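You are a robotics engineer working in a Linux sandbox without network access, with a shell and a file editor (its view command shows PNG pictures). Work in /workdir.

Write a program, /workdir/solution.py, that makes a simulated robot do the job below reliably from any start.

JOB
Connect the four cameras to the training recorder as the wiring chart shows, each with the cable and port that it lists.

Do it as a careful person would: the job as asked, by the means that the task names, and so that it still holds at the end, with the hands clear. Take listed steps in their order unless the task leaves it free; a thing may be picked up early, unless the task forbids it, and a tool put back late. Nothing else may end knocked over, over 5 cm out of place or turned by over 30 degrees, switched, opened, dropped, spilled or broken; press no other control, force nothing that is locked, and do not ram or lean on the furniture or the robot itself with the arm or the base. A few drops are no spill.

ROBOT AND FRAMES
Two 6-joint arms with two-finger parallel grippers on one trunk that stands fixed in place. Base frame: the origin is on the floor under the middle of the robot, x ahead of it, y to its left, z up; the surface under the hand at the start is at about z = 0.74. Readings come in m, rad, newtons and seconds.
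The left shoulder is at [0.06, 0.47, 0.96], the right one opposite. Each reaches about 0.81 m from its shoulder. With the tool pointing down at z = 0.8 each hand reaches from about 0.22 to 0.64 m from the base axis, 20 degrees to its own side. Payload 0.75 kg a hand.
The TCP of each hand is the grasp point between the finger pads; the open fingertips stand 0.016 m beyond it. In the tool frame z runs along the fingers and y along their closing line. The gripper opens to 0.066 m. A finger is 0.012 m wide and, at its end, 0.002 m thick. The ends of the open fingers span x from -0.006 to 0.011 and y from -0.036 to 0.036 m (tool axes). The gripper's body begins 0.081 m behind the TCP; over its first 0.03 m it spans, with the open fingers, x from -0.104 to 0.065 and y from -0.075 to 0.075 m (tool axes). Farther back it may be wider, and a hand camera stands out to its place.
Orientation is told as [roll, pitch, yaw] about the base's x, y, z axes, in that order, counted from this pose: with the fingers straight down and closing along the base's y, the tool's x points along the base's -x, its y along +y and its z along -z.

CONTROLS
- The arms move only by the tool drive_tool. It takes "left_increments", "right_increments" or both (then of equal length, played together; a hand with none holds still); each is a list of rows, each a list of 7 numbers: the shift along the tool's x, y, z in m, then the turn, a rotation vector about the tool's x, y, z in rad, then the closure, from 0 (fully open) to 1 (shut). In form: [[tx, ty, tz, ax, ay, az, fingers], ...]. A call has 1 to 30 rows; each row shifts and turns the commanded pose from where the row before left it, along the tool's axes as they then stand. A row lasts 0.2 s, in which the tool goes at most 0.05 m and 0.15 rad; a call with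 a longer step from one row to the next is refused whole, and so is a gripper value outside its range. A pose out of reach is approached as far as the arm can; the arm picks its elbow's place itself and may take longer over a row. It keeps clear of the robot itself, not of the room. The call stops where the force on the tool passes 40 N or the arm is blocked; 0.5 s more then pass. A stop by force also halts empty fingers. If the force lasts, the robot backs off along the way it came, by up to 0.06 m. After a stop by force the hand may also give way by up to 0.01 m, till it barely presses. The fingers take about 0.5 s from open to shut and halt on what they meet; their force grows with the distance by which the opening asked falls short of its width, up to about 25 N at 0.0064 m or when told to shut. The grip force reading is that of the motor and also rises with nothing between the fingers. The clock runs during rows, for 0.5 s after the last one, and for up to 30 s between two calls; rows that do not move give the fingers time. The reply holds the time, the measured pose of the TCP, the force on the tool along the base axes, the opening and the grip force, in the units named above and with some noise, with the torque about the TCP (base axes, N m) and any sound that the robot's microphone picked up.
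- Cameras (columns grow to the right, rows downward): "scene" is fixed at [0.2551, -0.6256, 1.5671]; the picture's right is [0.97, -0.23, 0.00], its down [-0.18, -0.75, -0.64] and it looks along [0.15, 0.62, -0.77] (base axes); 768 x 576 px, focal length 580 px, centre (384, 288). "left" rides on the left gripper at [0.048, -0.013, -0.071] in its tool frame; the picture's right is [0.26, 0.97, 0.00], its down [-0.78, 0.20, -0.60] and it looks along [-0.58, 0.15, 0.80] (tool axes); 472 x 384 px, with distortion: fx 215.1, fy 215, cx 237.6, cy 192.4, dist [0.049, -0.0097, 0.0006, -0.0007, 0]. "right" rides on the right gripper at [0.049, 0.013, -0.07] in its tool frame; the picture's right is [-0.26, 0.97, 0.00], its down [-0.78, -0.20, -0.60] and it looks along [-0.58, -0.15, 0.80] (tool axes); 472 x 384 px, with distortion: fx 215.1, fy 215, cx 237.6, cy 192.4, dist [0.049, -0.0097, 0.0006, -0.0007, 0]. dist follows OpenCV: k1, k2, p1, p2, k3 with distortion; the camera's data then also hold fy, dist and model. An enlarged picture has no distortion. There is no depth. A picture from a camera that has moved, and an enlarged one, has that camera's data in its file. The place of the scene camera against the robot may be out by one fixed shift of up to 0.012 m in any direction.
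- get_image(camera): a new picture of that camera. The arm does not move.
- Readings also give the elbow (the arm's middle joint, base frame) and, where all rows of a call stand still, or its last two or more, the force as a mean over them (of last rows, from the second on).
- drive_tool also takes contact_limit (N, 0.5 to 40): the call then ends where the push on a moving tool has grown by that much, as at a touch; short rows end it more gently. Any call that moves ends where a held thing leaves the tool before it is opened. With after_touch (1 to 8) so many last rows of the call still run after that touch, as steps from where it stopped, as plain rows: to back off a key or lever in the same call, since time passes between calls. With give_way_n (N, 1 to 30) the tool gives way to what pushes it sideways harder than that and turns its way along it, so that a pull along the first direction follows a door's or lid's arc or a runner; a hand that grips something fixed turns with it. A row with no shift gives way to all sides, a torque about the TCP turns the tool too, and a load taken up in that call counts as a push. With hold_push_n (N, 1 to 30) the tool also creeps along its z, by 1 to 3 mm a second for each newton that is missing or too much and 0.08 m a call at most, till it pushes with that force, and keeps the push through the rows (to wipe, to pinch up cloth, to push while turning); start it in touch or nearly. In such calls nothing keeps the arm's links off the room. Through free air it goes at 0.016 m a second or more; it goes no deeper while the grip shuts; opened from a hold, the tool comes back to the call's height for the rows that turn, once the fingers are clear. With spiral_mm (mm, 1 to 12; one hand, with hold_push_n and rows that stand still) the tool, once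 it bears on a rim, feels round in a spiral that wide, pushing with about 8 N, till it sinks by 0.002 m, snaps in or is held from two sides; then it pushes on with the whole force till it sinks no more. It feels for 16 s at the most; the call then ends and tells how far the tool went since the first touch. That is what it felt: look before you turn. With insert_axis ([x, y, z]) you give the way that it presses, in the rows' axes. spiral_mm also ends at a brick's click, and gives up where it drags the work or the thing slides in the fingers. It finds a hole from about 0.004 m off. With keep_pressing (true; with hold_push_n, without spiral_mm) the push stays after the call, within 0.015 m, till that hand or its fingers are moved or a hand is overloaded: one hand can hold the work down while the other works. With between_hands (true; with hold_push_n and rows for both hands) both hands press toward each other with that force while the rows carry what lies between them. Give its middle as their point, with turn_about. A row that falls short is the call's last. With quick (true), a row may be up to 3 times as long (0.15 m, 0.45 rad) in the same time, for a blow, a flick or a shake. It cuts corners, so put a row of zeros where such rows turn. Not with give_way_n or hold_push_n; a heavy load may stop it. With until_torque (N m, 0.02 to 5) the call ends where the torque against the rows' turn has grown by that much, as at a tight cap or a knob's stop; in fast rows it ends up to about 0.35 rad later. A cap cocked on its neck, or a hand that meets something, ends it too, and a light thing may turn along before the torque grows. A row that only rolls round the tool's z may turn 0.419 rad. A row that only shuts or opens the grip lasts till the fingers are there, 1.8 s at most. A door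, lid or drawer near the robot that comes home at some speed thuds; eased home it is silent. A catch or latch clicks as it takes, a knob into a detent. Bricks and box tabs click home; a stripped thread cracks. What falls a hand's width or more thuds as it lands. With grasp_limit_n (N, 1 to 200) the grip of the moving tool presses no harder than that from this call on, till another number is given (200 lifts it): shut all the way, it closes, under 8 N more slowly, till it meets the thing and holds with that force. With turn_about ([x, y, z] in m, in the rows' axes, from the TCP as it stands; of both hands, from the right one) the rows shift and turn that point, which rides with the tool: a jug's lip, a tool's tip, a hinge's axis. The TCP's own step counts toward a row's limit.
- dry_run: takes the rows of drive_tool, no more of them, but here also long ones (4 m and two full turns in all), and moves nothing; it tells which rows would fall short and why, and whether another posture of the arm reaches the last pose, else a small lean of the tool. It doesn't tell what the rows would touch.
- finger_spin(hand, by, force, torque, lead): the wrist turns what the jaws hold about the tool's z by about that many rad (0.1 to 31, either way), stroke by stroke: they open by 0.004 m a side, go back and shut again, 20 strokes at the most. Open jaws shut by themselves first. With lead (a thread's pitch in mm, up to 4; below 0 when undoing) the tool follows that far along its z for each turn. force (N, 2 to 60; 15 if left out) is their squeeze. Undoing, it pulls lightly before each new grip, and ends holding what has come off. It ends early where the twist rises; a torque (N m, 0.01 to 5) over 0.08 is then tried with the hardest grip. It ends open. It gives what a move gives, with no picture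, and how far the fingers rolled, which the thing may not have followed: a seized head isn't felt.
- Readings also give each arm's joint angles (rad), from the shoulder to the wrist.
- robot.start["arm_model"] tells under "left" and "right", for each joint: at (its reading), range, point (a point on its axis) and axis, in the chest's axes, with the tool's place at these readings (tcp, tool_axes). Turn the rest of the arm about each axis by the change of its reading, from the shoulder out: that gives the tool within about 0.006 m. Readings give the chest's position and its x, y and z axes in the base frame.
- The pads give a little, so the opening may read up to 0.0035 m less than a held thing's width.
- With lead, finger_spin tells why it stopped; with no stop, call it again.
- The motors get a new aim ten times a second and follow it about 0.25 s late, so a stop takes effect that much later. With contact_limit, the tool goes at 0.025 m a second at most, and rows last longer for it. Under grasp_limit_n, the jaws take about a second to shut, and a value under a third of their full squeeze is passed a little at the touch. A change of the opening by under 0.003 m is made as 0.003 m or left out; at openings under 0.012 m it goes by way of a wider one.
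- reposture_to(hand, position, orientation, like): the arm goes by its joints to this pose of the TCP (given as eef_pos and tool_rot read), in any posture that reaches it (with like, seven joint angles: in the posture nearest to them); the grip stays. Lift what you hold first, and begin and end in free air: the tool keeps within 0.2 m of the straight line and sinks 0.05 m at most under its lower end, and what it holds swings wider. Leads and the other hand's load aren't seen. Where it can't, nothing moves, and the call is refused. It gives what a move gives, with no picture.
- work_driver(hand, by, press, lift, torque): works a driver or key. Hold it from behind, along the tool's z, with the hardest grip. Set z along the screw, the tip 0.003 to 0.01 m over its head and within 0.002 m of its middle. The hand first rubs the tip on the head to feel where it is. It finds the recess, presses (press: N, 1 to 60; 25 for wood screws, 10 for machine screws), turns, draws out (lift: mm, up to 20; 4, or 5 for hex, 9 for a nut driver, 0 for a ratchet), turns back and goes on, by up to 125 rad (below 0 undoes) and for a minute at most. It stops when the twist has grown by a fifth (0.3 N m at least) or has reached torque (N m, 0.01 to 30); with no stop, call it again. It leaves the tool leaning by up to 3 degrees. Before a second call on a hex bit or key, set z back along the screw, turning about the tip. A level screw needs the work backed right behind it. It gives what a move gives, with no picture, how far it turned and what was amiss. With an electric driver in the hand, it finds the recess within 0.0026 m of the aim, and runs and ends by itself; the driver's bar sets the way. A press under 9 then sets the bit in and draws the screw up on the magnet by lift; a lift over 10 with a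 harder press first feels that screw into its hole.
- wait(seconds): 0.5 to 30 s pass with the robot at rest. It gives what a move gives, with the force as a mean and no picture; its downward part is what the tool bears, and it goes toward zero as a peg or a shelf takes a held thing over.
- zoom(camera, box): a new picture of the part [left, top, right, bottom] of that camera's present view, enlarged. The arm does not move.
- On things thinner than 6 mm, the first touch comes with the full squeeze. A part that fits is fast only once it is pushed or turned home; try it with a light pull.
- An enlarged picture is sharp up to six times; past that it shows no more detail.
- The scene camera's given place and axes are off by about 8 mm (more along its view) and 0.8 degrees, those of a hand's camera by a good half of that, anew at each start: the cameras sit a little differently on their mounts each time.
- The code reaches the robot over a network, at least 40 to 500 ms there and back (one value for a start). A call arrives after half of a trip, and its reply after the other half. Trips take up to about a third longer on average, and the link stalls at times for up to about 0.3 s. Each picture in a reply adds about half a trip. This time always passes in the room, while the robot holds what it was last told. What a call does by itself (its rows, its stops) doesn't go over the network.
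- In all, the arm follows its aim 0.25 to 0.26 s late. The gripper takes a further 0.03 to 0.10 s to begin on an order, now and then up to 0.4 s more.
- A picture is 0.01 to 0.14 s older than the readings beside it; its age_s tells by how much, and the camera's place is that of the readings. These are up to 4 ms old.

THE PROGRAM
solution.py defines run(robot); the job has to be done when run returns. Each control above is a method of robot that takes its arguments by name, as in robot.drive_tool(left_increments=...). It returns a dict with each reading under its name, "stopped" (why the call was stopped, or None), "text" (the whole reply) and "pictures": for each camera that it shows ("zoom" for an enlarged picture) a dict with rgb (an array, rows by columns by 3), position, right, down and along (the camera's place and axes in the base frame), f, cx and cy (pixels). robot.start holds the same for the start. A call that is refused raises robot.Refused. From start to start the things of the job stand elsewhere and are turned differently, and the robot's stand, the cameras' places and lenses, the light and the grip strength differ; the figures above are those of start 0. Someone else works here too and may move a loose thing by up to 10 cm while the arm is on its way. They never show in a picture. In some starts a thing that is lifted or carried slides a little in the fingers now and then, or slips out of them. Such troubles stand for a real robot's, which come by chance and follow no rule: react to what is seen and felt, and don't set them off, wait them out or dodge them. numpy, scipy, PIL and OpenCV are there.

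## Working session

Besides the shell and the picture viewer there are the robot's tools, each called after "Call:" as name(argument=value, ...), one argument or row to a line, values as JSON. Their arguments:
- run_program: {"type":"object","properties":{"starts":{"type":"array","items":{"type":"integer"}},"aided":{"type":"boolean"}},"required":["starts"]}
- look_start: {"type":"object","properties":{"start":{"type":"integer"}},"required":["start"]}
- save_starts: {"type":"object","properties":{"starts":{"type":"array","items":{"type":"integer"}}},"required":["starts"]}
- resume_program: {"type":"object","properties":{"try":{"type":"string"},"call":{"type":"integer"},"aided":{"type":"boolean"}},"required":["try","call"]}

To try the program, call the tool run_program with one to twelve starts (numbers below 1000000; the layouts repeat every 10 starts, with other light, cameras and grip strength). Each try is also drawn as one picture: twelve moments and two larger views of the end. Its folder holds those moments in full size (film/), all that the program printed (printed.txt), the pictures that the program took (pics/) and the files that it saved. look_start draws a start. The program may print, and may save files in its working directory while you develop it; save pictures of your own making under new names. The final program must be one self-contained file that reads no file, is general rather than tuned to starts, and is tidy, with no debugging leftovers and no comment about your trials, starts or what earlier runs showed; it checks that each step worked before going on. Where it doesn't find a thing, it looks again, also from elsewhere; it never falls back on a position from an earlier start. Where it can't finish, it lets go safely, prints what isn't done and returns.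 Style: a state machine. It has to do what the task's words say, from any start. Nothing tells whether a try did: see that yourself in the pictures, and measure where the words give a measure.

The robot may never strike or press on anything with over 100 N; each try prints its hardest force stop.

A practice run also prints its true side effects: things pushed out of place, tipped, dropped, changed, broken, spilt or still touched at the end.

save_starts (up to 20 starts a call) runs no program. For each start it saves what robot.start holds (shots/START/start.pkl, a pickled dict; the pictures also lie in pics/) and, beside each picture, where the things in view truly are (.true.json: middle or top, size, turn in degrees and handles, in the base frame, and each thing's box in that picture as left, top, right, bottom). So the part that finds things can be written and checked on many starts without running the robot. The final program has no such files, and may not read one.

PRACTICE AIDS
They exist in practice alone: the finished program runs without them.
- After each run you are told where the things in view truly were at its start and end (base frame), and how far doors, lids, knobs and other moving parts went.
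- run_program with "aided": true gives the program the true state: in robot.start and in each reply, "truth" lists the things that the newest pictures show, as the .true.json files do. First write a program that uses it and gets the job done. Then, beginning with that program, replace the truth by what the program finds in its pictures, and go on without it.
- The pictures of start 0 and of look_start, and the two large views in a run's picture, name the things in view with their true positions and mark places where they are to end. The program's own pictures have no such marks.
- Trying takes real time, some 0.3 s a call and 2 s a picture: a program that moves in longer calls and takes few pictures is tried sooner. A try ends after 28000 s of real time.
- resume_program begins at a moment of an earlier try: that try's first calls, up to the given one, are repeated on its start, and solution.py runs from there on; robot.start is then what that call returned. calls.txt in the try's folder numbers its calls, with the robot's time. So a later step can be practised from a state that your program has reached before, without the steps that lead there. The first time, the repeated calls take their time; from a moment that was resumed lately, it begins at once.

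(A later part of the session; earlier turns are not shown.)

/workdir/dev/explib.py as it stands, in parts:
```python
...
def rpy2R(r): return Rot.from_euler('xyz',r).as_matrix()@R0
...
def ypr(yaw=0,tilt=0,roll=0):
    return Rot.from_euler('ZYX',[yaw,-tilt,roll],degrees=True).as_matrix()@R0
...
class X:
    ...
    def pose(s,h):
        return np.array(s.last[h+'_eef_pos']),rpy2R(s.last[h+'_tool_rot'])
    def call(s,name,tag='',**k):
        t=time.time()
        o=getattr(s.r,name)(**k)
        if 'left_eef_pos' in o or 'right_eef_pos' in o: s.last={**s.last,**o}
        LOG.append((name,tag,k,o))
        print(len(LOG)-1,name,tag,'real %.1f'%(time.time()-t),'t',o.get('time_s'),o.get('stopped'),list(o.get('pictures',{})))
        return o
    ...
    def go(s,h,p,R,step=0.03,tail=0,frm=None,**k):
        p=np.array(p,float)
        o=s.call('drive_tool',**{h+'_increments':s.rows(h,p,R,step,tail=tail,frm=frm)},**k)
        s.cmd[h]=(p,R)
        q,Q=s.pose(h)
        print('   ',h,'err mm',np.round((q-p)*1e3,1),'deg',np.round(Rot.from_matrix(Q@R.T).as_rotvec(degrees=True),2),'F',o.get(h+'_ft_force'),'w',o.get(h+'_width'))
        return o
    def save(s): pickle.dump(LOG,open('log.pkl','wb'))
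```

```bash
cd /workdir; ls -R runs/003_start0 | head -80; head -90 runs/003_start0/printed.txt; cat runs/003_start0/calls.txt | cut -c1-200
```

```text
runs/003_start0:
calls.txt
film
film.png
log.pkl
pics
printed.txt
solution.py

runs/003_start0/film:
00_0s.png
01_0s.png
02_5s.png
03_5s.png
04_10s.png
05_10s.png
06_18s.png
07_18s.png
08_21s.png
09_21s.png
10_22s.png
11_22s.png

runs/003_start0/pics:
000_left.json
000_left.png
000_right.json
000_right.png
000_scene.json
000_scene.png
008_left.json
008_left.png
009_zoom.json
009_zoom.png
012_zoom.json
012_zoom.png
014_zoom.json
014_zoom.png
016_zoom.json
016_zoom.png
020_zoom.json
020_zoom.png
023_scene.json
023_scene.png
024_zoom.json
024_zoom.png
0 drive_tool  real 1.2 t 2.4 None []
    right err mm [ 2.1  2.6 -2.8] deg [0.   0.97 0.  ] F [9.9, 3.5, 4.8] w 0.066
time_s: 2.4
left_eef_pos: [0.3335, 0.12, 1.0064]
left_tool_rot: [0.01, 0.009, 0.0]
left_ft_force: [3.4, -5.3, 4.1]
left_moment: [0.3, 0.16, 0.05]
left_width: 0.066
left_grip_force: 0.0
left_joint angles: [0.908, 0.307, 0.0, 1.335, 0.0, 1.511, 0.906]
left_elbow: [0.1511, 0.354, 1.2283]
right_eef_pos: [0.3321, -0.3474, 1.0472]
right_tool_rot: [0.0, 0.017, 0.0]
right_ft_force: [9.9, 3.5, 4.8]
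right_moment: [-0.15, 0.22, 0.01]
right_width: 0.066
right_grip_force: 0.0
right_joint angles: [0.419, -0.188, 0.0, 1.822, 0.007, 1.524, 0.417]
right_elbow: [0.062, -0.4689, 1.2661]
right joints allow a turn about the tool's z of: [2.618, -3.316]
chest position: [-0.0, 0.0001, 0.9601]
chest axes: [[1.0, 0.0, 0.0], [0.0, 1.0, 0.0], [0.0, 0.0, 1.0]]
dict_keys(['stopped', 'text', 'time_s', 'left_eef_pos', 'left_tool_rot', 'left_ft_force', 'left_moment', 'left_width', 'left_grip_force', 'left_joint angles', 'left_elbow', 'right_eef_pos', 'right_tool_rot', 'right_ft_force', 'right_moment', 'right_width', 'right_grip_force', 'right_joint angles', 'right_elbow', "right joints allow a turn about the tool's z of", 'chest position', 'chest axes', 'truth', 'pictures'])
1 drive_tool  real 0.4 t 3.3 None []
    right err mm [ 2.4  1.6 -3.1] deg [ 0.    0.97 -0.11] F [9.5, 5.0, 4.5] w 0.066
2 drive_tool  real 0.4 t 4.1 None []
    right err mm [ 2.3  1.5 -3.1] deg [ 0.    0.97 -0.11] F [8.7, 4.1, 2.7] w 0.066
3 drive_tool  real 0.4 t 5.0 None []
    right err mm [ 2.2  1.4 -3.2] deg [ 0.    0.97 -0.11] F [8.5, 4.3, 2.7] w 0.066
4 drive_tool  real 1.0 t 6.7 None []
    left err mm [0.7 2.2 3.3] deg [ 0.17 -0.17  0.11] F [-10.2, 17.9, -4.9] w 0.066
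5 drive_tool  real 0.9 t 8.5 None []
    left err mm [ 3.4 -2.4  7.1] deg [-0.45  0.09  0.26] F [2.4, -3.7, 4.6] w 0.066
6 get_image  real 0.5 t None None ['left']
taken
dict_keys(['stopped', 'text', 'taken', 'truth', 'pictures'])
7 zoom  real 0.4 t None None ['zoom']
2.02 times; it has an f, cx and cy of its own
{'position': array([ 0.306 , -0.0147,  0.8932]), 'right': array([-0.2219,  0.9659, -0.1331]), 'down': array([0.3724, 0.2102, 0.904 ]), 'along': array([ 0.9012,  0.151 , -0.4063]), 'f': 433.6, 'cx': 238.8, 'cy': 262.8, 'age_s': 0.115} (383, 472, 3)
8 drive_tool  real 0.7 t 10.2 None []
    left err mm [ 0.6 -4.  10.7] deg [-0.52 -0.12  0.04] F [0.5, -3.0, 3.5] w 0.066
9 zoom  real 0.4 t None None ['zoom']
10 drive_tool  real 1.0 t 12.3 None []
    left err mm [-1.3 -1.8 -5.4] deg [0.66 0.68 0.06] F [6.2, -9.0, -5.8] w 0.066
11 zoom  real 0.4 t None None ['zoom']
12 drive_tool  real 0.9 t 14.2 None []
    left err mm [-0.6 -4.3 -4. ] deg [-0.    0.68  0.11] F [7.4, -5.8, -5.7] w 0.066
13 zoom  real 0.4 t None None ['zoom']
14 drive_tool  real 1.8 t 17.9 None []
    left err mm [0.7 1.5 2.7] deg [-0.8  -0.17  0.28] F [-7.2, 8.1, -1.1] w 0.066
15 drive_tool  real 1.0 t 19.6 None []
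    left err mm [ 0.8 -3.4  7.1] deg [-0.43 -0.54 -0.67] F [-0.8, -0.2, 3.2] w 0.066
16 zoom  real 0.5 t None None ['zoom']
17 dry_run  real 0.2 t None None []
left hand would fall short: row 6, 7, 8, 9 (row 6: the arm would meet the robot's body; short by 0.006 m and 0.0 rad; no clear posture reaches the last pose from here)
18 wait  real 0.5 t 21.1 None []
time_s: 21.1
left_eef_pos: [0.391, 0.1263, 0.7964]
left_tool_rot: [0.007, -0.536, -1.579]
left_ft_force: [-0.5, 1.1, 4.4]
left_mean force: [-0.69, -0.05, 4.17]
left_moment: [0.03, 0.25, -0.2]
left_width: 0.066
left_grip_force: 0.0
left_joint angles: [0.632, 0.538, 0.0, 1.854, 0.841, 0.581, -1.625]
left_elbow: [0.225, 0.3488, 1.1871]
right_eef_pos: [0.3314, -0.3492, 1.0471]
right_tool_rot: [0.002, 0.016, -0.002]
right_ft_force: [3.8, 2.9, -0.4]
right_mean force: [4.5, 2.5, 0.49]
right_moment: [-0.06, 0.02, 0.01]
right_width: 0.066
right_grip_force: 0.1
right_joint angles: [0.414, -0.194, 0.0, 1.829, 0.009, 1.522, 0.414]
right_elbow: [0.0599, -0.4701, 1.266]
chest position: [-0.0, 0.0001, 0.9601]
chest axes: [[1.0, 0.0, 0.0], [0.0, 1.0, 0.0], [0.0, 0.0, 1.0]]
19 get_image  real 0.6 t None None ['scene']
20 zoom  real 0.6 t None None ['zoom']
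{'position': array([ 0.2551, -0.6256,  1.5671]), 'right': array([ 0.9731, -0.2304,  0.    ]), 'down': array([-0.1779, -0.7513, -0.6355]), 'along': array([ 0.1464,  0.6184, -0.7721]), 'f': 1739.9, 'cx': 252.0, 'cy': 264.0, 'age_s': 0.121} (576, 768, 3)
1 2.4 s drive_tool
2 3.3 s drive_tool
3 4.1 s drive_tool
4 5.0 s drive_tool
5 6.7 s drive_tool
6 8.5 s drive_tool
7 8.7 s get_image
8 8.9 s zoom
9 10.2 s drive_tool
10 10.4 s zoom
11 12.3 s drive_tool
12 12.5 s zoom
13 14.2 s drive_tool
14 14.4 s zoom
15 17.9 s drive_tool
16 19.6 s drive_tool
17 19.7 s zoom
18 20.0 s dry_run
19 21.1 s wait
20 21.3 s get_image
21 21.5 s zoom
```

View /workdir/runs/003_start0/film.png

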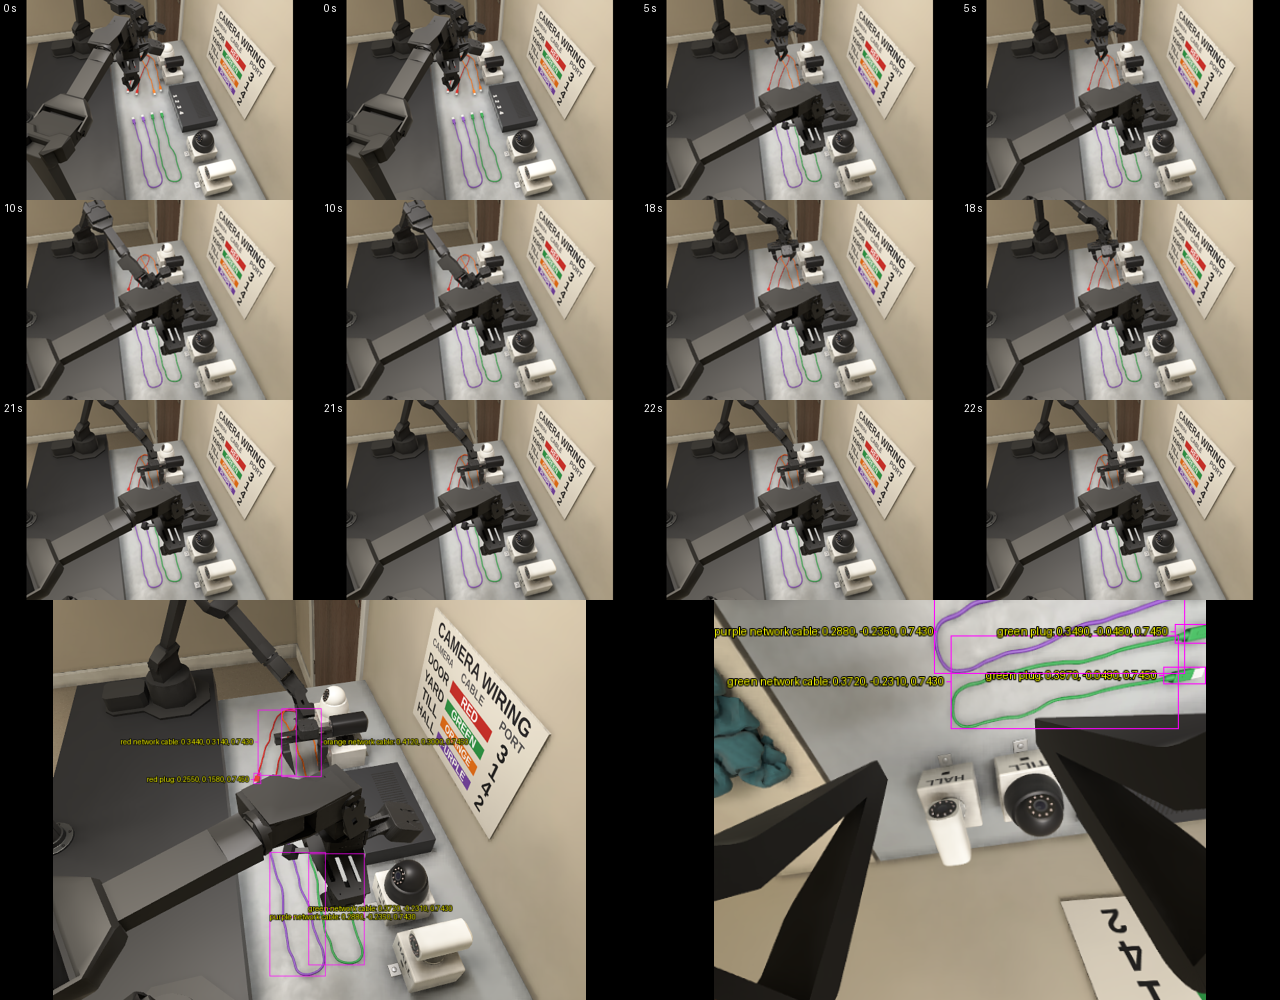

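```bash
cd /workdir; cat > dev/mont.py <<'EOF'
import sys,numpy as np
from PIL import Image,ImageDraw
def mont(ims,out,cols=3,scale=1.0,labels=None):
    ims=[Image.fromarray(np.ascontiguousarray(i)) if isinstance(i,np.ndarray) else i for i in ims]
    ims=[i.convert('RGB').resize((int(i.width*scale),int(i.height*scale)),Image.LANCZOS) for i in ims]
    w=max(i.width for i in ims);h=max(i.height for i in ims)
    M=Image.new('RGB',(w*cols,h*((len(ims)+cols-1)//cols)))
    for k,i in enumerate(ims):
        M.paste(i,(w*(k%cols),h*(k//cols)))
        if labels: ImageDraw.Draw(M).text((w*(k%cols)+3,h*(k//cols)+3),str(labels[k]),fill=(255,255,0))
    M.save(out)
if __name__=='__main__':
    out,cols,scale,rot=sys.argv[1:5]
    fs=sys.argv[5:]
    mont([Image.open(f).rotate(int(rot)) for f in fs],out,int(cols),float(scale),[f.split('/')[-1] for f in fs])
EOF
cd runs/003_start0/pics; python3 ../../../dev/mont.py /workdir/pics/a.png 3 1.2 180 008_left.png 009_zoom.png 012_zoom.png 014_zoom.png 016_zoom.png 020_zoom.png
```

```text
(no output)
```

View /workdir/pics/a.png

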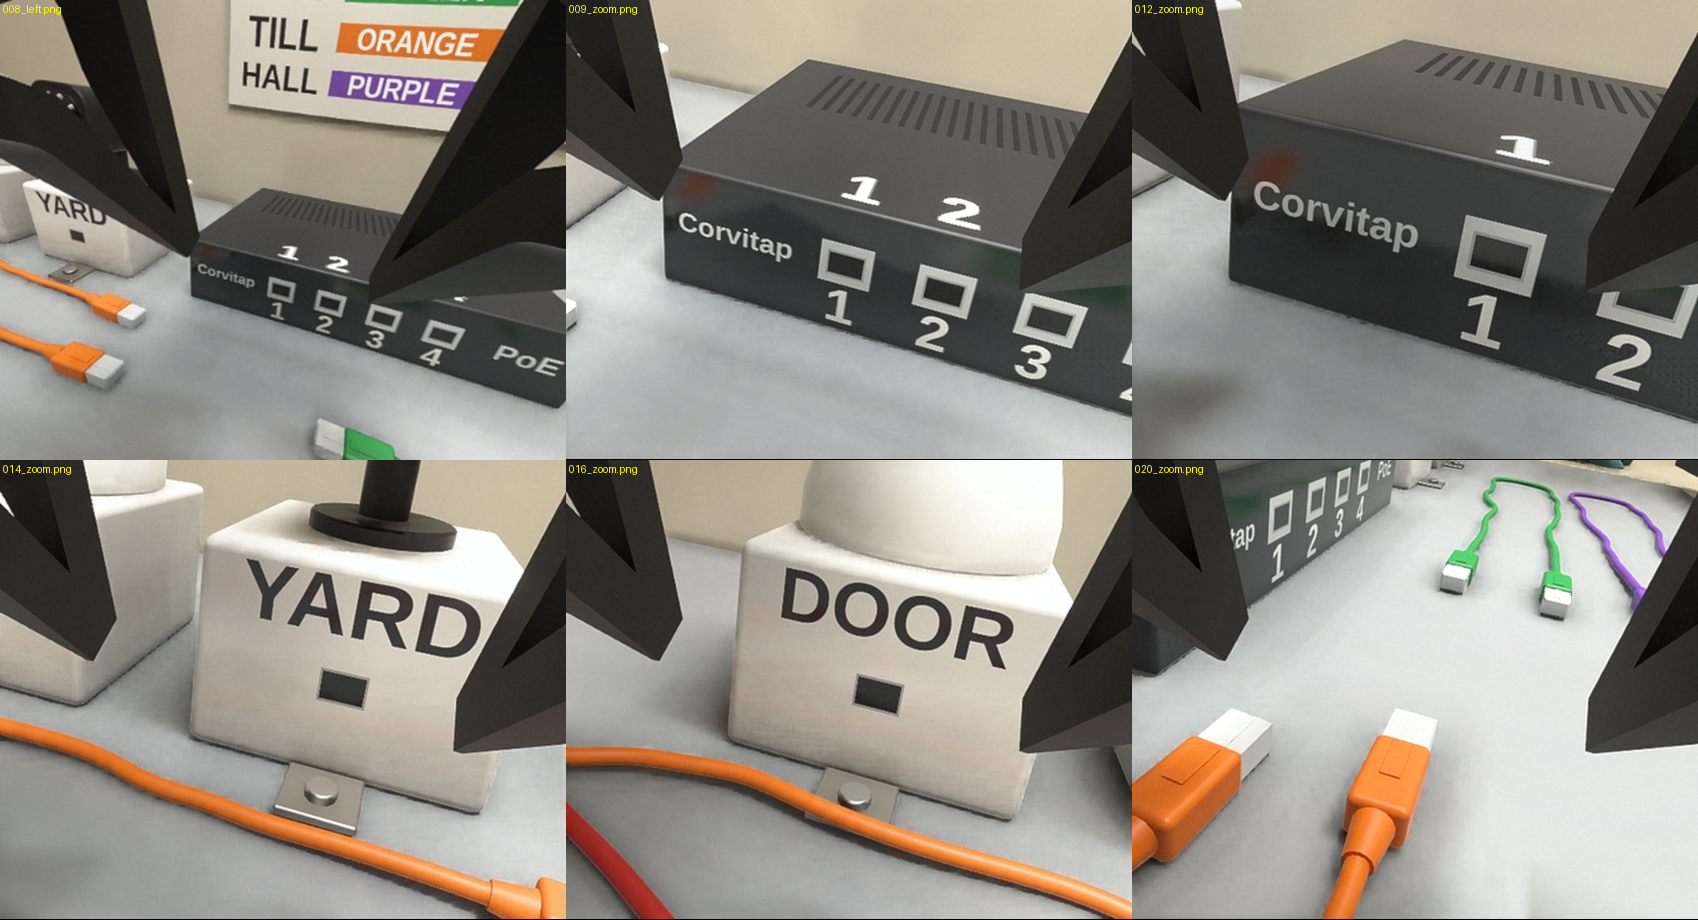

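```bash
cd /workdir; cat > dev/kin.py <<'EOF'
import numpy as np, cv2
from scipy.spatial.transform import Rotation as Rot
def rod(v): return cv2.Rodrigues(np.asarray(v,float))[0]
def rvec(R): return Rot.from_matrix(R).as_rotvec()
IDX=[0,1,3,4,5,6]
class Kin:
    def __init__(s,start,h):
        m=start['arm_model'][h]; c=np.array([0,0,0.96])
        s.at=np.array(m['at'])[IDX]; s.pt=np.array(m['point'])[IDX]+c
        s.ax=np.array(m['axis'])[IDX]; s.ax/=np.linalg.norm(s.ax,axis=1)[:,None]
        s.rng=np.array(m['range'])[IDX]; s.tcp=np.array(m['tcp'])+c
        u,_,vt=np.linalg.svd(np.array(m['tool_axes']).T); s.R=u@vt
    def fk(s,q,jac=False):
        R=np.eye(3);t=np.zeros(3);A=[];P=[]
        for a,p,d in zip(s.ax,s.pt,q-s.at):
            A.append(R@a);P.append(R@p+t)
            r=rod(a*d); t=t+R@(p-r@p); R=R@r
        p=R@s.tcp+t
        if not jac: return p,R@s.R
        A=np.array(A);P=np.array(P)
        return p,R@s.R,np.vstack([np.cross(A,p-P).T,A.T])
    def ik(s,p,R,q):
        q=np.array(q,float)
        for i in range(60):
            p0,R0,J=s.fk(q,True)
            e=np.r_[p-p0,rvec(R@R0.T)]
            if np.abs(e).max()<1e-6: return q
            d=np.linalg.solve(J.T@J+1e-6*np.eye(6),J.T@e)
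            q+=d*min(1,0.3/np.abs(d).max())
        return None
EOF
cat > dev/a1.py <<'EOF'
import sys;sys.path.insert(0,'dev')
from kin import *; from explib import *
np.set_printoptions(precision=3,suppress=True,linewidth=200)
L=pickle.load(open(sys.argv[1]+'/log.pkl','rb')); st=pickle.load(open('shots/0/start.pkl','rb'))
K={h:Kin(st,h) for h in('left','right')}
cmd={h:(np.array(st[h+'_eef_pos']),rpy2R(st[h+'_tool_rot'])) for h in K}
for n,tag,k,o in L:
    if n!='drive_tool':continue
    for h in K:
        if h+'_increments' not in k: continue
        p,R=cmd[h]
        for r in k[h+'_increments']: p=p+R@r[:3]; R=R@rod(r[3:6])
        cmd[h]=p,R
        q=np.array(o[h+'_joint angles'])[IDX]
        p1,R1,J=K[h].fk(q,True)
        qc=K[h].ik(p,R,q)
        tau=J.T@np.r_[o[h+'_ft_force'],o[h+'_moment']]
        print(h,'fk err',(p1-o[h+'_eef_pos'])*1e3,'q',q,'dq',(qc-q)*1e3,'tau',tau)
EOF
python3 dev/a1.py runs/003_start0
```

```text
right fk err [ 0.08   0.143 -0.028] q [ 0.419 -0.188  1.822  0.007  1.524  0.417] dq [ -0.973 -21.006  11.403  -6.669  -6.169   0.051] tau [-0.253 -0.259 -3.449 -0.206 -1.813 -0.007]
right fk err [ 0.073  0.403 -0.324] q [ 0.415 -0.188  1.824  0.009  1.522  0.414] dq [  3.027 -21.006   9.403  -8.669  -4.169   3.051] tau [ 0.163 -0.107 -3.372  0.079 -1.815  0.044]
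right fk err [ 0.173  0.503 -0.324] q [ 0.415 -0.188  1.824  0.009  1.522  0.414] dq [  3.027 -21.006   9.403  -8.669  -4.169   3.051] tau [ 0.046  0.175 -2.759 -0.01  -1.762  0.013]
right fk err [-0.007  0.154 -0.815] q [ 0.414 -0.188  1.826  0.009  1.522  0.414] dq [  4.027 -21.006   7.403  -8.669  -4.169   3.051] tau [ 0.097  0.154 -2.749  0.065 -1.749  0.042]
left fk err [-0.768 -0.409 -0.5  ] q [ 1.049  0.71   0.848 -0.003  1.585  1.049] dq [ 0.182  7.265 -3.781  3.681 -4.539 -0.598] tau [-0.036  2.521  5.228  0.03   3.838 -0.019]
left fk err [ 0.282  0.157 -0.244] q [ 1.127  0.73   1.23  -0.557  1.012  1.393] dq [  5.594  -0.121  25.542 -11.563 -15.187  15.134] tau [-0.086 -2.735 -2.414 -0.542 -0.549 -0.009]
left fk err [-0.534 -0.23  -0.392] q [ 1.065  0.773  1.358 -0.744  0.829  1.534] dq [ -3.206  12.203  15.602 -15.352 -15.514  16.024] tau [ 0.648 -2.138 -1.752 -0.281 -0.286  0.023]
left fk err [ 0.231 -0.058 -0.366] q [ 0.88   0.391  2.082 -1.077  0.524  1.798] dq [ -5.156 -19.68   13.672 -20.724  -7.426  15.79 ] tau [ 1.185  1.025 -2.73  -0.355 -1.395  0.025]
left fk err [ 0.139 -0.342 -0.235] q [ 0.567  0.208  2.414 -1.576  0.307  2.061] dq [-11.564 -17.915  13.099 -31.211   0.07   17.716] tau [ 0.739  0.735 -2.582 -0.29  -0.478  0.025]
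left fk err [-0.512  0.301  0.033] q [ 0.726  0.25   1.782  0.007  1.1   -0.843] dq [ 7.04  12.985 -9.323 -7.696  6.424  4.759] tau [-0.49   0.774  3.598 -0.262  1.866 -0.013]
left fk err [-0.134  0.601 -0.225] q [ 0.632  0.534  1.854  0.831  0.583 -1.621] dq [-2.698 12.412  5.208  6.194 -8.552 -1.61 ] tau [ 0.54  -1.216 -0.443  0.139  0.479 -0.051]
```

```bash
cd /workdir; cat >> dev/explib.py <<'EOF'
def proj(c,P):
    d=np.atleast_2d(P)-c['position']; z=d@c['along']; x=d@c['right']/z; y=d@c['down']/z
    if 'dist' in c:
        r2=x*x+y*y; k=1+c['dist'][0]*r2+c['dist'][1]*r2*r2; x=x*k;y=y*k
    return np.c_[c['cx']+c['f']*x,c['cy']+c.get('fy',c['f'])*y]
def zbox(u,v,z,W=472,H=384):
    w=W/z;h=H/z
    l=min(max(u-w/2,0),W-w);t=min(max(v-h/2,0),H-h)
    return [float(l),float(t),float(l+w),float(t+h)]
EOF
cat > dev/e2.py <<'EOF'
def run(robot):
    x=X(robot)
    try:
        x.go('right',[0.33,-0.35,1.05],ypr())
        x.go('left',[0.33,0.0,0.95],ypr())
        for p,R in [([0.36,0.0,0.87],ypr(0,20)),([0.38,-0.03,0.82],ypr(-10,35)),([0.39,0.06,0.83],ypr(-30,30)),([0.41,0.02,0.80],ypr(0,25))]:
            x.go('left',p,R,tail=2)
            x.call('get_image',camera='left')
            x.call('zoom',camera='left',box=zbox(236,150,2))
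        P=np.array([0.41,0.02,0.80]);R=ypr(0,25)
        for ax in range(3):
            cur=0
            for tgt in [1,2,3,4,6,8,10,12,11,10,9,8,7,6,5,4,3,2,1,0,-2,-4,-6,-5,-4,-3,-2,-1,0]:
                p=P.copy();p[ax]+=tgt*1e-3
                x.go('left',p,R,tail=1)
                x.call('zoom',tag=f'step {ax} {tgt}',camera='left',box=zbox(236,150,2))
        for i in range(4):
            x.call('wait',seconds=2); print(x.pose('left')[0])
    finally:
        x.save()
EOF
cat dev/explib.py dev/e2.py > solution.py
```

```text
(no output)
```

Call:
run_program(
  starts=[0],
)

```text
start 0: the program ran to its end; ended at 137 s after 192 calls; force stops 0; side effects: none; picture: runs/004_start0/film.png
truly, at the start (base frame, m): red network cable middle [0.344, 0.314, 0.743]; red plug middle [0.255, 0.158, 0.745], turned 163.0 degrees; red plug middle [0.3, 0.13, 0.745], turned 163.0 degrees; green network cable middle [0.372, -0.231, 0.743]; green plug middle [0.349, -0.048, 0.745], turned -2.0 degrees; green plug middle [0.397, -0.049, 0.745], turned -2.0 degrees; orange network cable middle [0.412, 0.3, 0.745]; orange plug middle [0.391, 0.109, 0.745], turned 179.0 degrees; orange plug middle [0.431, 0.128, 0.745], turned 174.0 degrees; purple network cable middle [0.288, -0.235, 0.743]; purple plug middle [0.254, -0.055, 0.745], turned 4.0 degrees; purple plug middle [0.302, -0.051, 0.745], turned 4.0 degrees
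truly, at the end (base frame, m): red network cable middle [0.344, 0.314, 0.743]; red plug middle [0.255, 0.158, 0.745], turned 163.0 degrees; green network cable middle [0.372, -0.231, 0.743]; green plug middle [0.349, -0.048, 0.745], turned -2.0 degrees; green plug middle [0.397, -0.049, 0.745], turned -2.0 degrees; orange network cable middle [0.412, 0.3, 0.745]; orange plug middle [0.391, 0.109, 0.745], turned 179.0 degrees; orange plug middle [0.431, 0.128, 0.745], turned 174.0 degrees; purple network cable middle [0.288, -0.235, 0.743]
e ['zoom']
162 drive_tool  real 0.6 t 110.4 None []
    left err mm [-0.7  0.9 -3.9] deg [ 0.47  0.3  -0.18] F [4.8, -7.6, -0.1] w 0.066
163 zoom step 2 3 real 0.4 t None None ['zoom']
164 drive_tool  real 0.6 t 111.7 None []
    left err mm [-0.6  0.8 -2.9] deg [ 0.47  0.3  -0.18] F [0.6, -0.4, 0.2] w 0.066
165 zoom step 2 2 real 0.4 t None None ['zoom']
166 drive_tool  real 0.5 t 113.0 None []
    left err mm [-0.6  0.8 -1.9] deg [ 0.47  0.19 -0.07] F [0.9, -1.0, 0.7] w 0.066
167 zoom step 2 1 real 0.4 t None None ['zoom']
168 drive_tool  real 0.6 t 114.3 None []
    left err mm [-0.3  0.5 -0.8] deg [ 0.26  0.19 -0.11] F [1.6, -4.0, 0.6] w 0.066
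169 zoom step 2 0 real 0.3 t None None ['zoom']
170 drive_tool  real 0.5 t 115.6 None []
    left err mm [0.1 0.1 1.1] deg [ 0.21  0.08 -0.13] F [0.3, -0.8, 2.2] w 0.066
171 zoom step 2 -2 real 0.3 t None None ['zoom']
172 drive_tool  real 0.5 t 116.9 None []
    left err mm [ 0.6 -0.4  3.3] deg [ 0.    0.02 -0.11] F [0.0, -1.9, 2.6] w 0.066
173 zoom step 2 -4 real 0.3 t None None ['zoom']
174 drive_tool  real 0.6 t 118.2 None []
    left err mm [ 0.7 -0.5  5.1] deg [-0.05 -0.1  -0.14] F [-3.9, 5.5, 3.5] w 0.066
175 zoom step 2 -6 real 0.3 t None None ['zoom']
176 drive_tool  real 0.5 t 119.5 None []
    left err mm [ 0.8 -0.6  4. ] deg [-0.05 -0.1  -0.14] F [-4.6, 7.1, 3.1] w 0.066
177 zoom step 2 -5 real 0.4 t None None ['zoom']
178 drive_tool  real 0.5 t 120.9 None []
    left err mm [ 0.9 -0.7  2.9] deg [-0.05 -0.1  -0.14] F [-0.8, 3.7, 1.1] w 0.066
179 zoom step 2 -4 real 0.3 t None None ['zoom']
180 drive_tool  real 0.6 t 122.1 None []
    left err mm [ 0.9 -0.7  1.8] deg [-0.05 -0.1  -0.14] F [-1.8, 2.6, 1.0] w 0.066
181 zoom step 2 -3 real 0.4 t None None ['zoom']
182 drive_tool  real 0.5 t 123.5 None []
    left err mm [ 0.6 -0.6  0.7] deg [-0.05 -0.1  -0.14] F [-0.7, 3.1, 0.7] w 0.066
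183 zoom step 2 -2 real 0.3 t None None ['zoom']
184 drive_tool  real 0.6 t 124.7 None []
    left err mm [ 0.6 -0.6 -0.3] deg [-0.05 -0.1  -0.14] F [-1.3, 3.6, -0.8] w 0.066
185 zoom step 2 -1 real 0.3 t None None ['zoom']
186 drive_tool  real 0.5 t 126.0 None []
    left err mm [ 0.6 -0.4 -1.3] deg [ 0.    0.02 -0.11] F [-1.1, 2.8, -0.8] w 0.066
187 zoom step 2 0 real 0.4 t None None ['zoom']
188 wait  real 1.2 t 128.9 None []
[0.4105 0.0197 0.7986]
189 wait  real 1.2 t 131.6 None []
[0.4104 0.0199 0.7984]
190 wait  real 1.2 t 134.2 None []
[0.4102 0.02   0.7984]
191 wait  real 1.3 t 136.9 None []
[0.4102 0.0201 0.7983]
```

```bash
cd /workdir; python3 dev/a1.py runs/004_start0 | tail -88 | awk '{$2="";$3="";print}' | sed 's/.*q \[\(.*\)\] dq \[\(.*\)\] tau.*/\2/' | awk '{printf "%s | ", $0; if (NR%2==0) print ""}' | cut -c1-200; cd runs/004_start0/pics; ls | head -30 | tr '\n' ' '; python3 ../../../dev/mont.py /workdir/pics/a.png 4 1 180 $(ls *.png | sed -n 4,11p)
```

```text
 4.435 7.95 -5.488 1.977 4.02 8.321 |  0.789 9.634 -6.82 2.81 2.811 5.714 | 
-0.854 11.327 -5.172 2.646 2.614 3.106 | -2.494 11.03 -6.542 3.485 3.428 0.496 | 
-2.13 9.742 -4.932 2.327 2.252 1.886 | -2.394 11.196 -9.769 4.021 3.935 -0.34  | 
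-3.645 9.688 -6.685 1.727 3.662 1.429 | -3.883 13.22 -8.681 2.444 3.435 1.193 | 
-3.108 12.793 -9.757 4.174 5.254 1.951 | -1.497 11.002 -6.209 3.308 3.338 4.573 | 
 0.117 9.22 -1.681 0.444 2.435 7.193 |  1.735 7.449 1.827 -0.416 1.543 9.812 | 
 3.355 5.688 5.315 -1.273 0.662 12.429 |  2.979 2.937 8.783 -2.128 -0.207 11.045 | 
 2.606 1.196 9.231 -0.979 -1.065 8.66  |  3.236 -0.536 7.659 -0.827 -1.912 7.274 | 
 4.87 -2.258 5.068 -1.673 -2.748 8.886 |  4.506 -3.97 5.458 -2.515 -3.572 5.496 | 
 3.146 -5.673 4.828 -1.354 -3.386 5.106 |  2.789 -7.366 7.18 -2.19 -4.189 5.714 | 
 4.435 -9.05 4.512 -1.023 -2.98 5.321 |  5.737 -12.39 8.121 -2.68 -2.532 8.53  | 
 4.052 -15.693 5.657 -2.324 -2.041 4.734 |  5.38 -18.96 5.12 -2.954 -3.508 4.932 | 
 1.714 -16.331 -0.103 -2.141 -1.78 2.334 |  0.052 -14.693 -3.343 -1.324 -1.041 -0.266 | 
 -1.607 -13.046 -4.602 -0.503 -0.292 1.133 |  -1.263 -11.39 -2.879 0.32 0.468 -0.47  | 
-2.915 -9.724 -6.174 1.147 1.238 -1.074 | -0.565 -8.05 -5.488 0.977 2.02 -0.679 | 
 -1.539 -10.886 2.125 0.097 -0.838 1.991 |  -2.517 -13.708 5.708 -0.785 -3.683 2.656 | 
 -2.498 -14.515 4.261 -1.668 -4.514 3.314 |  -3.483 -17.308 7.786 -2.553 -7.333 3.967 | 
 -3.461 -22.852 4.75 -3.328 -3.933 3.255 |  -3.453 -28.341 6.603 -3.11 -6.485 4.521 | 
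 -2.458 -31.778 9.348 -4.899 -5.989 5.765 |  -4.476 -32.163 7.987 -2.696 -4.447 5.987 | 
 -1.465 -27.476 0.68 -1.797 -1.723 5.378 |  -0.458 -24.778 -4.652 -0.899 1.011 4.765 | 
 0.547 -20.066 -8.012 -0.004 3.758 4.146 |  1.547 -17.341 -8.398 0.89 6.515 3.521 | 
 2.545 -14.603 -8.81 1.782 5.285 2.891 |  3.539 -11.852 -14.25 2.672 8.067 2.255 | 
 2.53 -8.086 -7.718 -0.44 1.861 1.614 |  3.517 -5.308 -6.214 0.447 1.667 0.967 | 
 4.502 -2.515 -11.739 1.332 4.486 0.314 |  4.483 0.292 -6.292 0.215 3.317 0.656 | 
 5.461 3.114 -11.875 1.097 6.162 -0.009 |  4.435 5.95 -9.488 0.977 4.02 -0.679 | 
 4.375 10.668 -9.805 0.732 4.776 -0.039 |  4.302 10.447 -7.247 0.48 3.587 0.577 | 
 3.216 9.289 -4.818 0.222 2.456 1.166 |  2.261 6.36 2.984 -0.648 -0.486 1.875 | 
 1.302 3.447 8.753 -1.52 -3.413 2.577 |  0.34 -0.451 3.49 -2.393 -3.326 3.272 | 
-0.625 -3.332 4.195 -1.268 -4.224 3.961 | -1.593 -6.199 9.869 -2.145 -5.109 4.644 | 
-2.565 -9.05 10.512 -3.023 -5.98 5.321 | -0.565 -9.827 8.243 -2.278 -3.165 4.116 | 
 -0.565 -11.598 5.961 -1.535 -1.344 2.912 |  -0.565 -13.363 5.666 -0.793 0.483 1.707 | 
 -0.564 -15.121 5.359 -0.053 2.316 0.503 |  -0.564 -18.617 2.707 1.421 5.001 -1.907 | 
 -0.564 -22.087 2.004 2.889 4.71 -3.316 |  -0.564 -23.53 0.252 2.35 5.443 -3.726 | 
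 -0.564 -26.947 -0.551 2.803 3.199 -4.136 |  -0.564 -23.242 -0.144 2.078 1.318 -0.931 | 
 -0.564 -21.53 0.251 1.35 -0.557 0.274 |  -0.564 -19.812 0.634 0.62 -2.427 1.479 | 
 -0.564 -18.087 1.004 -0.111 -4.29 2.684 |  -0.564 -14.355 1.362 -0.844 -4.147 3.888 | 
 -0.564 -12.617 1.707 -1.579 -5.999 5.093 |  0.436 -10.872 2.039 -2.315 -3.844 6.298 | 
 0.436 -9.121 2.359 -3.053 -5.684 7.503 |  0.435 -7.363 2.666 -2.793 -2.517 4.707 | 
 0.435 -5.598 2.961 -1.535 -2.344 5.912 |  0.435 -3.827 3.243 -2.278 -4.165 7.116 | 
 0.435 -2.05 3.512 -3.023 -4.98 5.321 |  0.435 1.525 2.014 -2.518 -4.592 5.729 | 
 0.435 5.125 2.465 -2.019 -5.18 6.137 |  0.435 8.751 2.866 -3.527 -6.743 8.544 | 
 0.435 4.934 2.672 -2.772 -4.965 7.34  |  0.435 3.125 4.465 -2.019 -3.18 6.137 | 
 0.435 1.321 4.246 -1.268 -1.389 4.933 |  0.435 -0.475 4.014 -0.518 0.408 3.729 | 
 0.435 -2.266 3.769 0.23 2.21 2.525 |  0.435 -4.05 3.512 0.977 2.02 1.321 | 
000_left.json 000_left.png 000_right.json 000_right.png 000_scene.json 000_scene.png 005_left.json 005_left.png 006_zoom.json 006_zoom.png 008_left.json 008_left.png 009_zoom.json 009_zoom.png 011_left.json 011_left.png 012_zoom.json 012_zoom.png 015_left.json 015_left.png 016_zoom.json 016_zoom.png 018_zoom.json 018_zoom.png 020_zoom.json 020_zoom.png 022_zoom.json 022_zoom.png 025_zoom.json 025_zoom.png 
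```

View /workdir/pics/a.png

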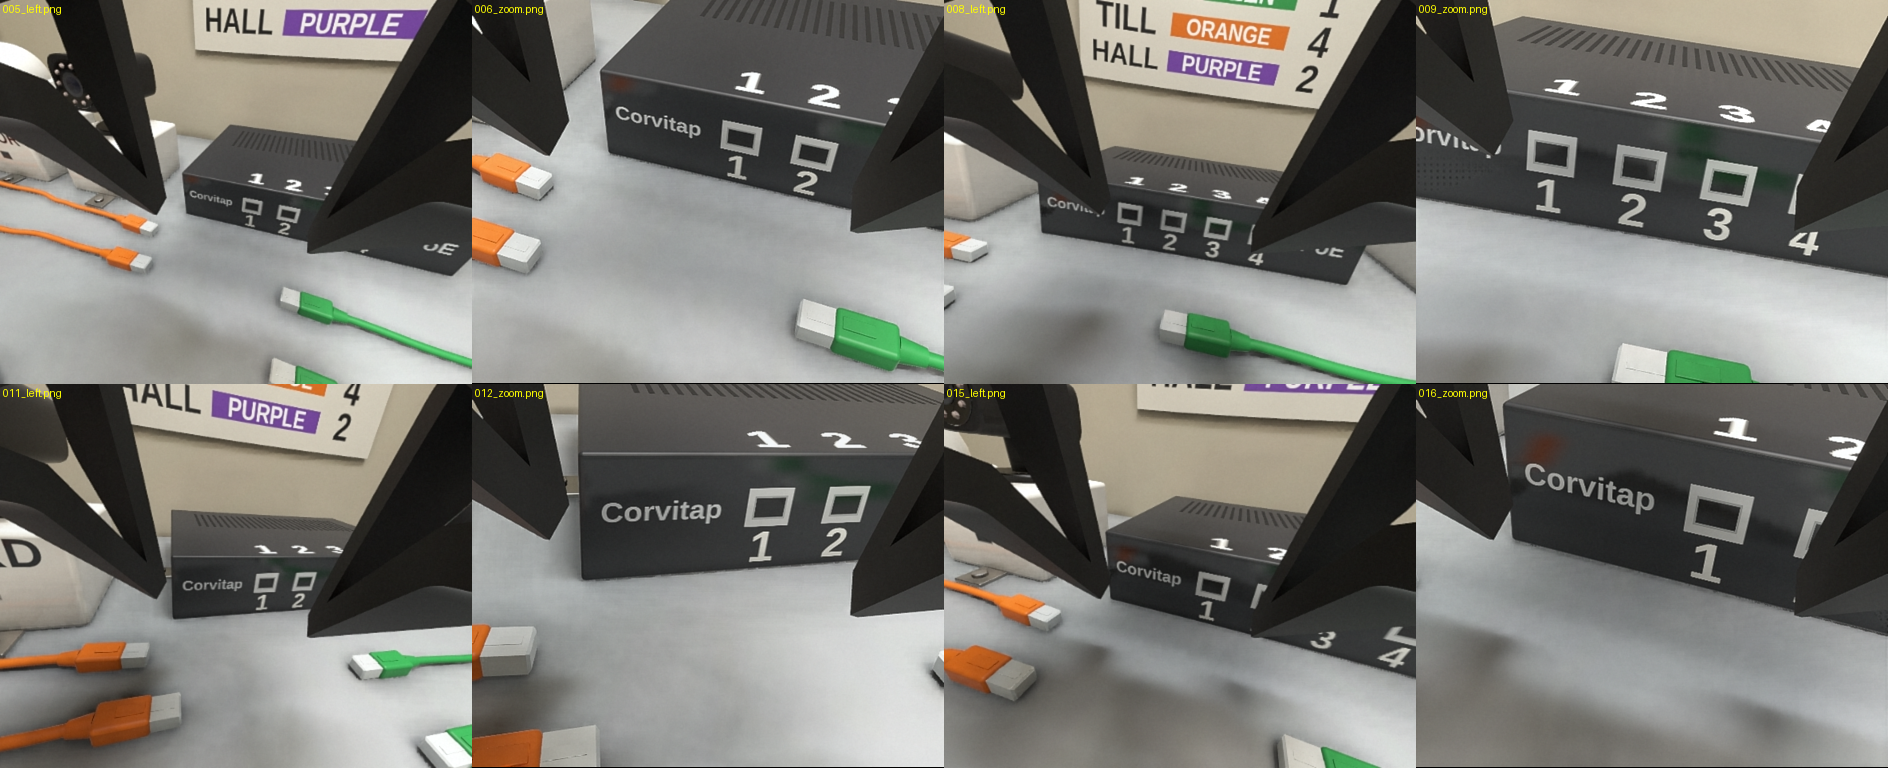

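```bash
cd /workdir; cat > dev/e3.py <<'EOF'
def run(robot):
    x=X(robot)
    sc=robot.start['pictures']['scene']
    def zs(P,z,tag=''):
        u,v=proj(sc,P)[0]; x.call('zoom',tag=tag,camera='scene',box=zbox(u,v,z,768,576))
    try:
        x.go('left',[0.33,0.35,1.05],ypr())
        x.go('right',[0.33,-0.25,0.95],ypr(),tail=2)
        zs([0.34,-0.25,1.03],1.6)
        zs([0.33,-0.25,0.965],6)
        x.go('right',[0.33,-0.25,0.95],ypr(90),tail=2)
        zs([0.33,-0.25,1.0],2.5)
        x.grip['right']=0.79
        x.go('right',[0.33,-0.25,0.95],ypr(90),tail=4)
        zs([0.33,-0.25,1.0],2.5)
        zs([0.33,-0.25,0.965],6)
        x.go('right',[0.33,-0.25,0.95],ypr(0,-30),tail=2)
        for g in [0.79,1,0.6,0.4,0]:
            x.grip['right']=g
            x.go('right',*x.cmd['right'],tail=4)
            x.call('get_image',camera='right')
            x.call('zoom',camera='right',box=zbox(236,140,2))
        x.go('right',[0.2,-0.45,1.2],ypr(0,0),tail=2)
        x.call('get_image',camera='scene')
        for P,z in [([0.57,-0.33,0.81],2.2),([0.57,-0.2,0.81],2.5),([0.57,0.2,0.81],4),([0.57,0.33,0.81],4),([0.55,0,0.77],3)]: zs(P,z)
    finally:
        x.save()
EOF
cat dev/explib.py dev/e3.py > solution.py
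```

```text
(no output)
```

Call:
run_program(
  starts=[5],
)

```text
start 5: the program ran to its end; ended at 33 s after 32 calls; force stops 0; side effects: none; picture: runs/005_start5/film.png
truly, at the start (base frame, m): red network cable middle [0.364, 0.34, 0.743]; red plug middle [0.297, 0.169, 0.745], turned 166.0 degrees; red plug middle [0.344, 0.157, 0.745], turned 166.0 degrees; green network cable middle [0.455, -0.222, 0.743]; green plug middle [0.439, -0.039, 0.745], turned -3.0 degrees; green plug middle [0.487, -0.041, 0.745], turned -3.0 degrees; orange network cable middle [0.447, 0.273, 0.743]; orange plug middle [0.401, 0.094, 0.745], turned 173.0 degrees; orange plug middle [0.448, 0.088, 0.745], turned 173.0 degrees; purple network cable middle [0.325, -0.27, 0.743]; purple plug middle [0.35, -0.088, 0.745], turned -16.0 degrees; purple plug middle [0.397, -0.101, 0.745], turned -16.0 degrees
truly, at the end (base frame, m): red network cable middle [0.364, 0.34, 0.743]; red plug middle [0.297, 0.169, 0.745], turned 166.0 degrees; red plug middle [0.344, 0.157, 0.745], turned 166.0 degrees; green network cable middle [0.455, -0.222, 0.743]; green plug middle [0.439, -0.039, 0.745], turned -3.0 degrees; green plug middle [0.487, -0.041, 0.745], turned -3.0 degrees; orange network cable middle [0.447, 0.273, 0.743]; orange plug middle [0.401, 0.094, 0.745], turned 173.0 degrees; orange plug middle [0.448, 0.088, 0.745], turned 173.0 degrees; purple network cable middle [0.325, -0.27, 0.743]; purple plug middle [0.35, -0.088, 0.745], turned -16.0 degrees; purple plug middle [0.397, -0.101, 0.745], turned -16.0 degrees
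0 drive_tool  real 1.2 t 2.5 None []
    left err mm [ 1.3 -2.  -4.2] deg [-0.    0.97  0.11] F [10.5, -5.4, 4.1] w 0.066
1 drive_tool  real 1.2 t 5.0 None []
    right err mm [ 0.2  1.6 -2.9] deg [-0.29  0.57 -0.23] F [9.0, 8.4, 1.1] w 0.066
2 zoom  real 0.7 t None None ['zoom']
3 zoom  real 0.6 t None None ['zoom']
4 drive_tool  real 2.0 t 9.4 None []
    right err mm [ 0.   0.6 -3.9] deg [-0.11  0.8  -0.5 ] F [4.1, 2.3, -2.8] w 0.066
5 zoom  real 0.6 t None None ['zoom']
6 drive_tool  real 0.9 t 11.7 None []
    right err mm [-0.2  0.5 -4. ] deg [-0.11  0.8  -0.1 ] F [1.9, 1.3, -3.0] w 0.014
7 zoom  real 0.7 t None None ['zoom']
8 zoom  real 0.5 t None None ['zoom']
9 drive_tool  real 1.8 t 16.1 None []
    right err mm [-1.4 -0.7  1.5] deg [ 0.35 -0.43  0.2 ] F [-9.1, -5.1, -2.0] w 0.014
10 drive_tool  real 0.8 t 17.8 None []
    right err mm [-1.1 -0.5  1.6] deg [ 0.4  -0.43  0.17] F [-10.6, -5.2, -2.3] w 0.014
11 get_image  real 0.5 t None None ['right']
12 zoom  real 0.3 t None None ['zoom']
13 drive_tool  real 0.8 t 19.9 None []
    right err mm [-1.1 -0.4  1.7] deg [ 0.35 -0.09  0.2 ] F [-12.9, -6.9, -2.9] w 0.0
14 get_image  real 0.4 t None None ['right']
15 zoom  real 0.3 t None None ['zoom']
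16 drive_tool  real 0.9 t 22.3 None []
    right err mm [-0.7 -0.1  1.9] deg [ 0.35 -0.2   0.2 ] F [-7.7, -5.3, -1.0] w 0.026
17 get_image  real 0.4 t None None ['right']
18 zoom  real 0.4 t None None ['zoom']
19 drive_tool  real 0.9 t 24.7 None []
    right err mm [-0.5  0.1  2. ] deg [ 0.35 -0.2   0.32] F [-5.5, -3.0, 0.0] w 0.04
20 get_image  real 0.5 t None None ['right']
21 zoom  real 0.3 t None None ['zoom']
22 drive_tool  real 0.9 t 27.1 None []
    right err mm [-0.4  0.2  1.9] deg [ 0.35 -0.2   0.32] F [-3.5, -0.8, 0.1] w 0.066
23 get_image  real 0.4 t None None ['right']
24 zoom  real 0.3 t None None ['zoom']
25 drive_tool  real 1.7 t 31.0 None []
    right err mm [ 1.9 -1.7 -5.9] deg [ 0.92  0.92 -0.01] F [1.9, 0.4, -8.1] w 0.066
26 get_image  real 0.7 t None None ['scene']
27 zoom  real 0.6 t None None ['zoom']
28 zoom  real 0.6 t None None ['zoom']
29 zoom  real 0.5 t None None ['zoom']
30 zoom  real 0.5 t None None ['zoom']
31 zoom  real 0.6 t None None ['zoom']
```

```bash
cd /workdir/runs/005_start5/pics; ls *.png | tr '\n' ' '; python3 ../../../dev/mont.py /workdir/pics/a.png 2 1 0 $(ls *.png | sed -n '4,5p;7,8p'); python3 ../../../dev/mont.py /workdir/pics/b.png 4 0.9 180 $(ls *.png | sed -n '9,12p;15,18p');  python3 ../../../dev/mont.py /workdir/pics/c.png 3 0.75 0 $(ls *.png | sed -n '19,24p')
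```

```text
000_left.png 000_right.png 000_scene.png 003_zoom.png 005_zoom.png 007_zoom.png 010_zoom.png 011_zoom.png 015_right.png 016_zoom.png 018_right.png 019_zoom.png 021_right.png 022_zoom.png 025_right.png 026_zoom.png 028_right.png 029_zoom.png 032_scene.png 033_zoom.png 034_zoom.png 035_zoom.png 036_zoom.png 037_zoom.png 
```

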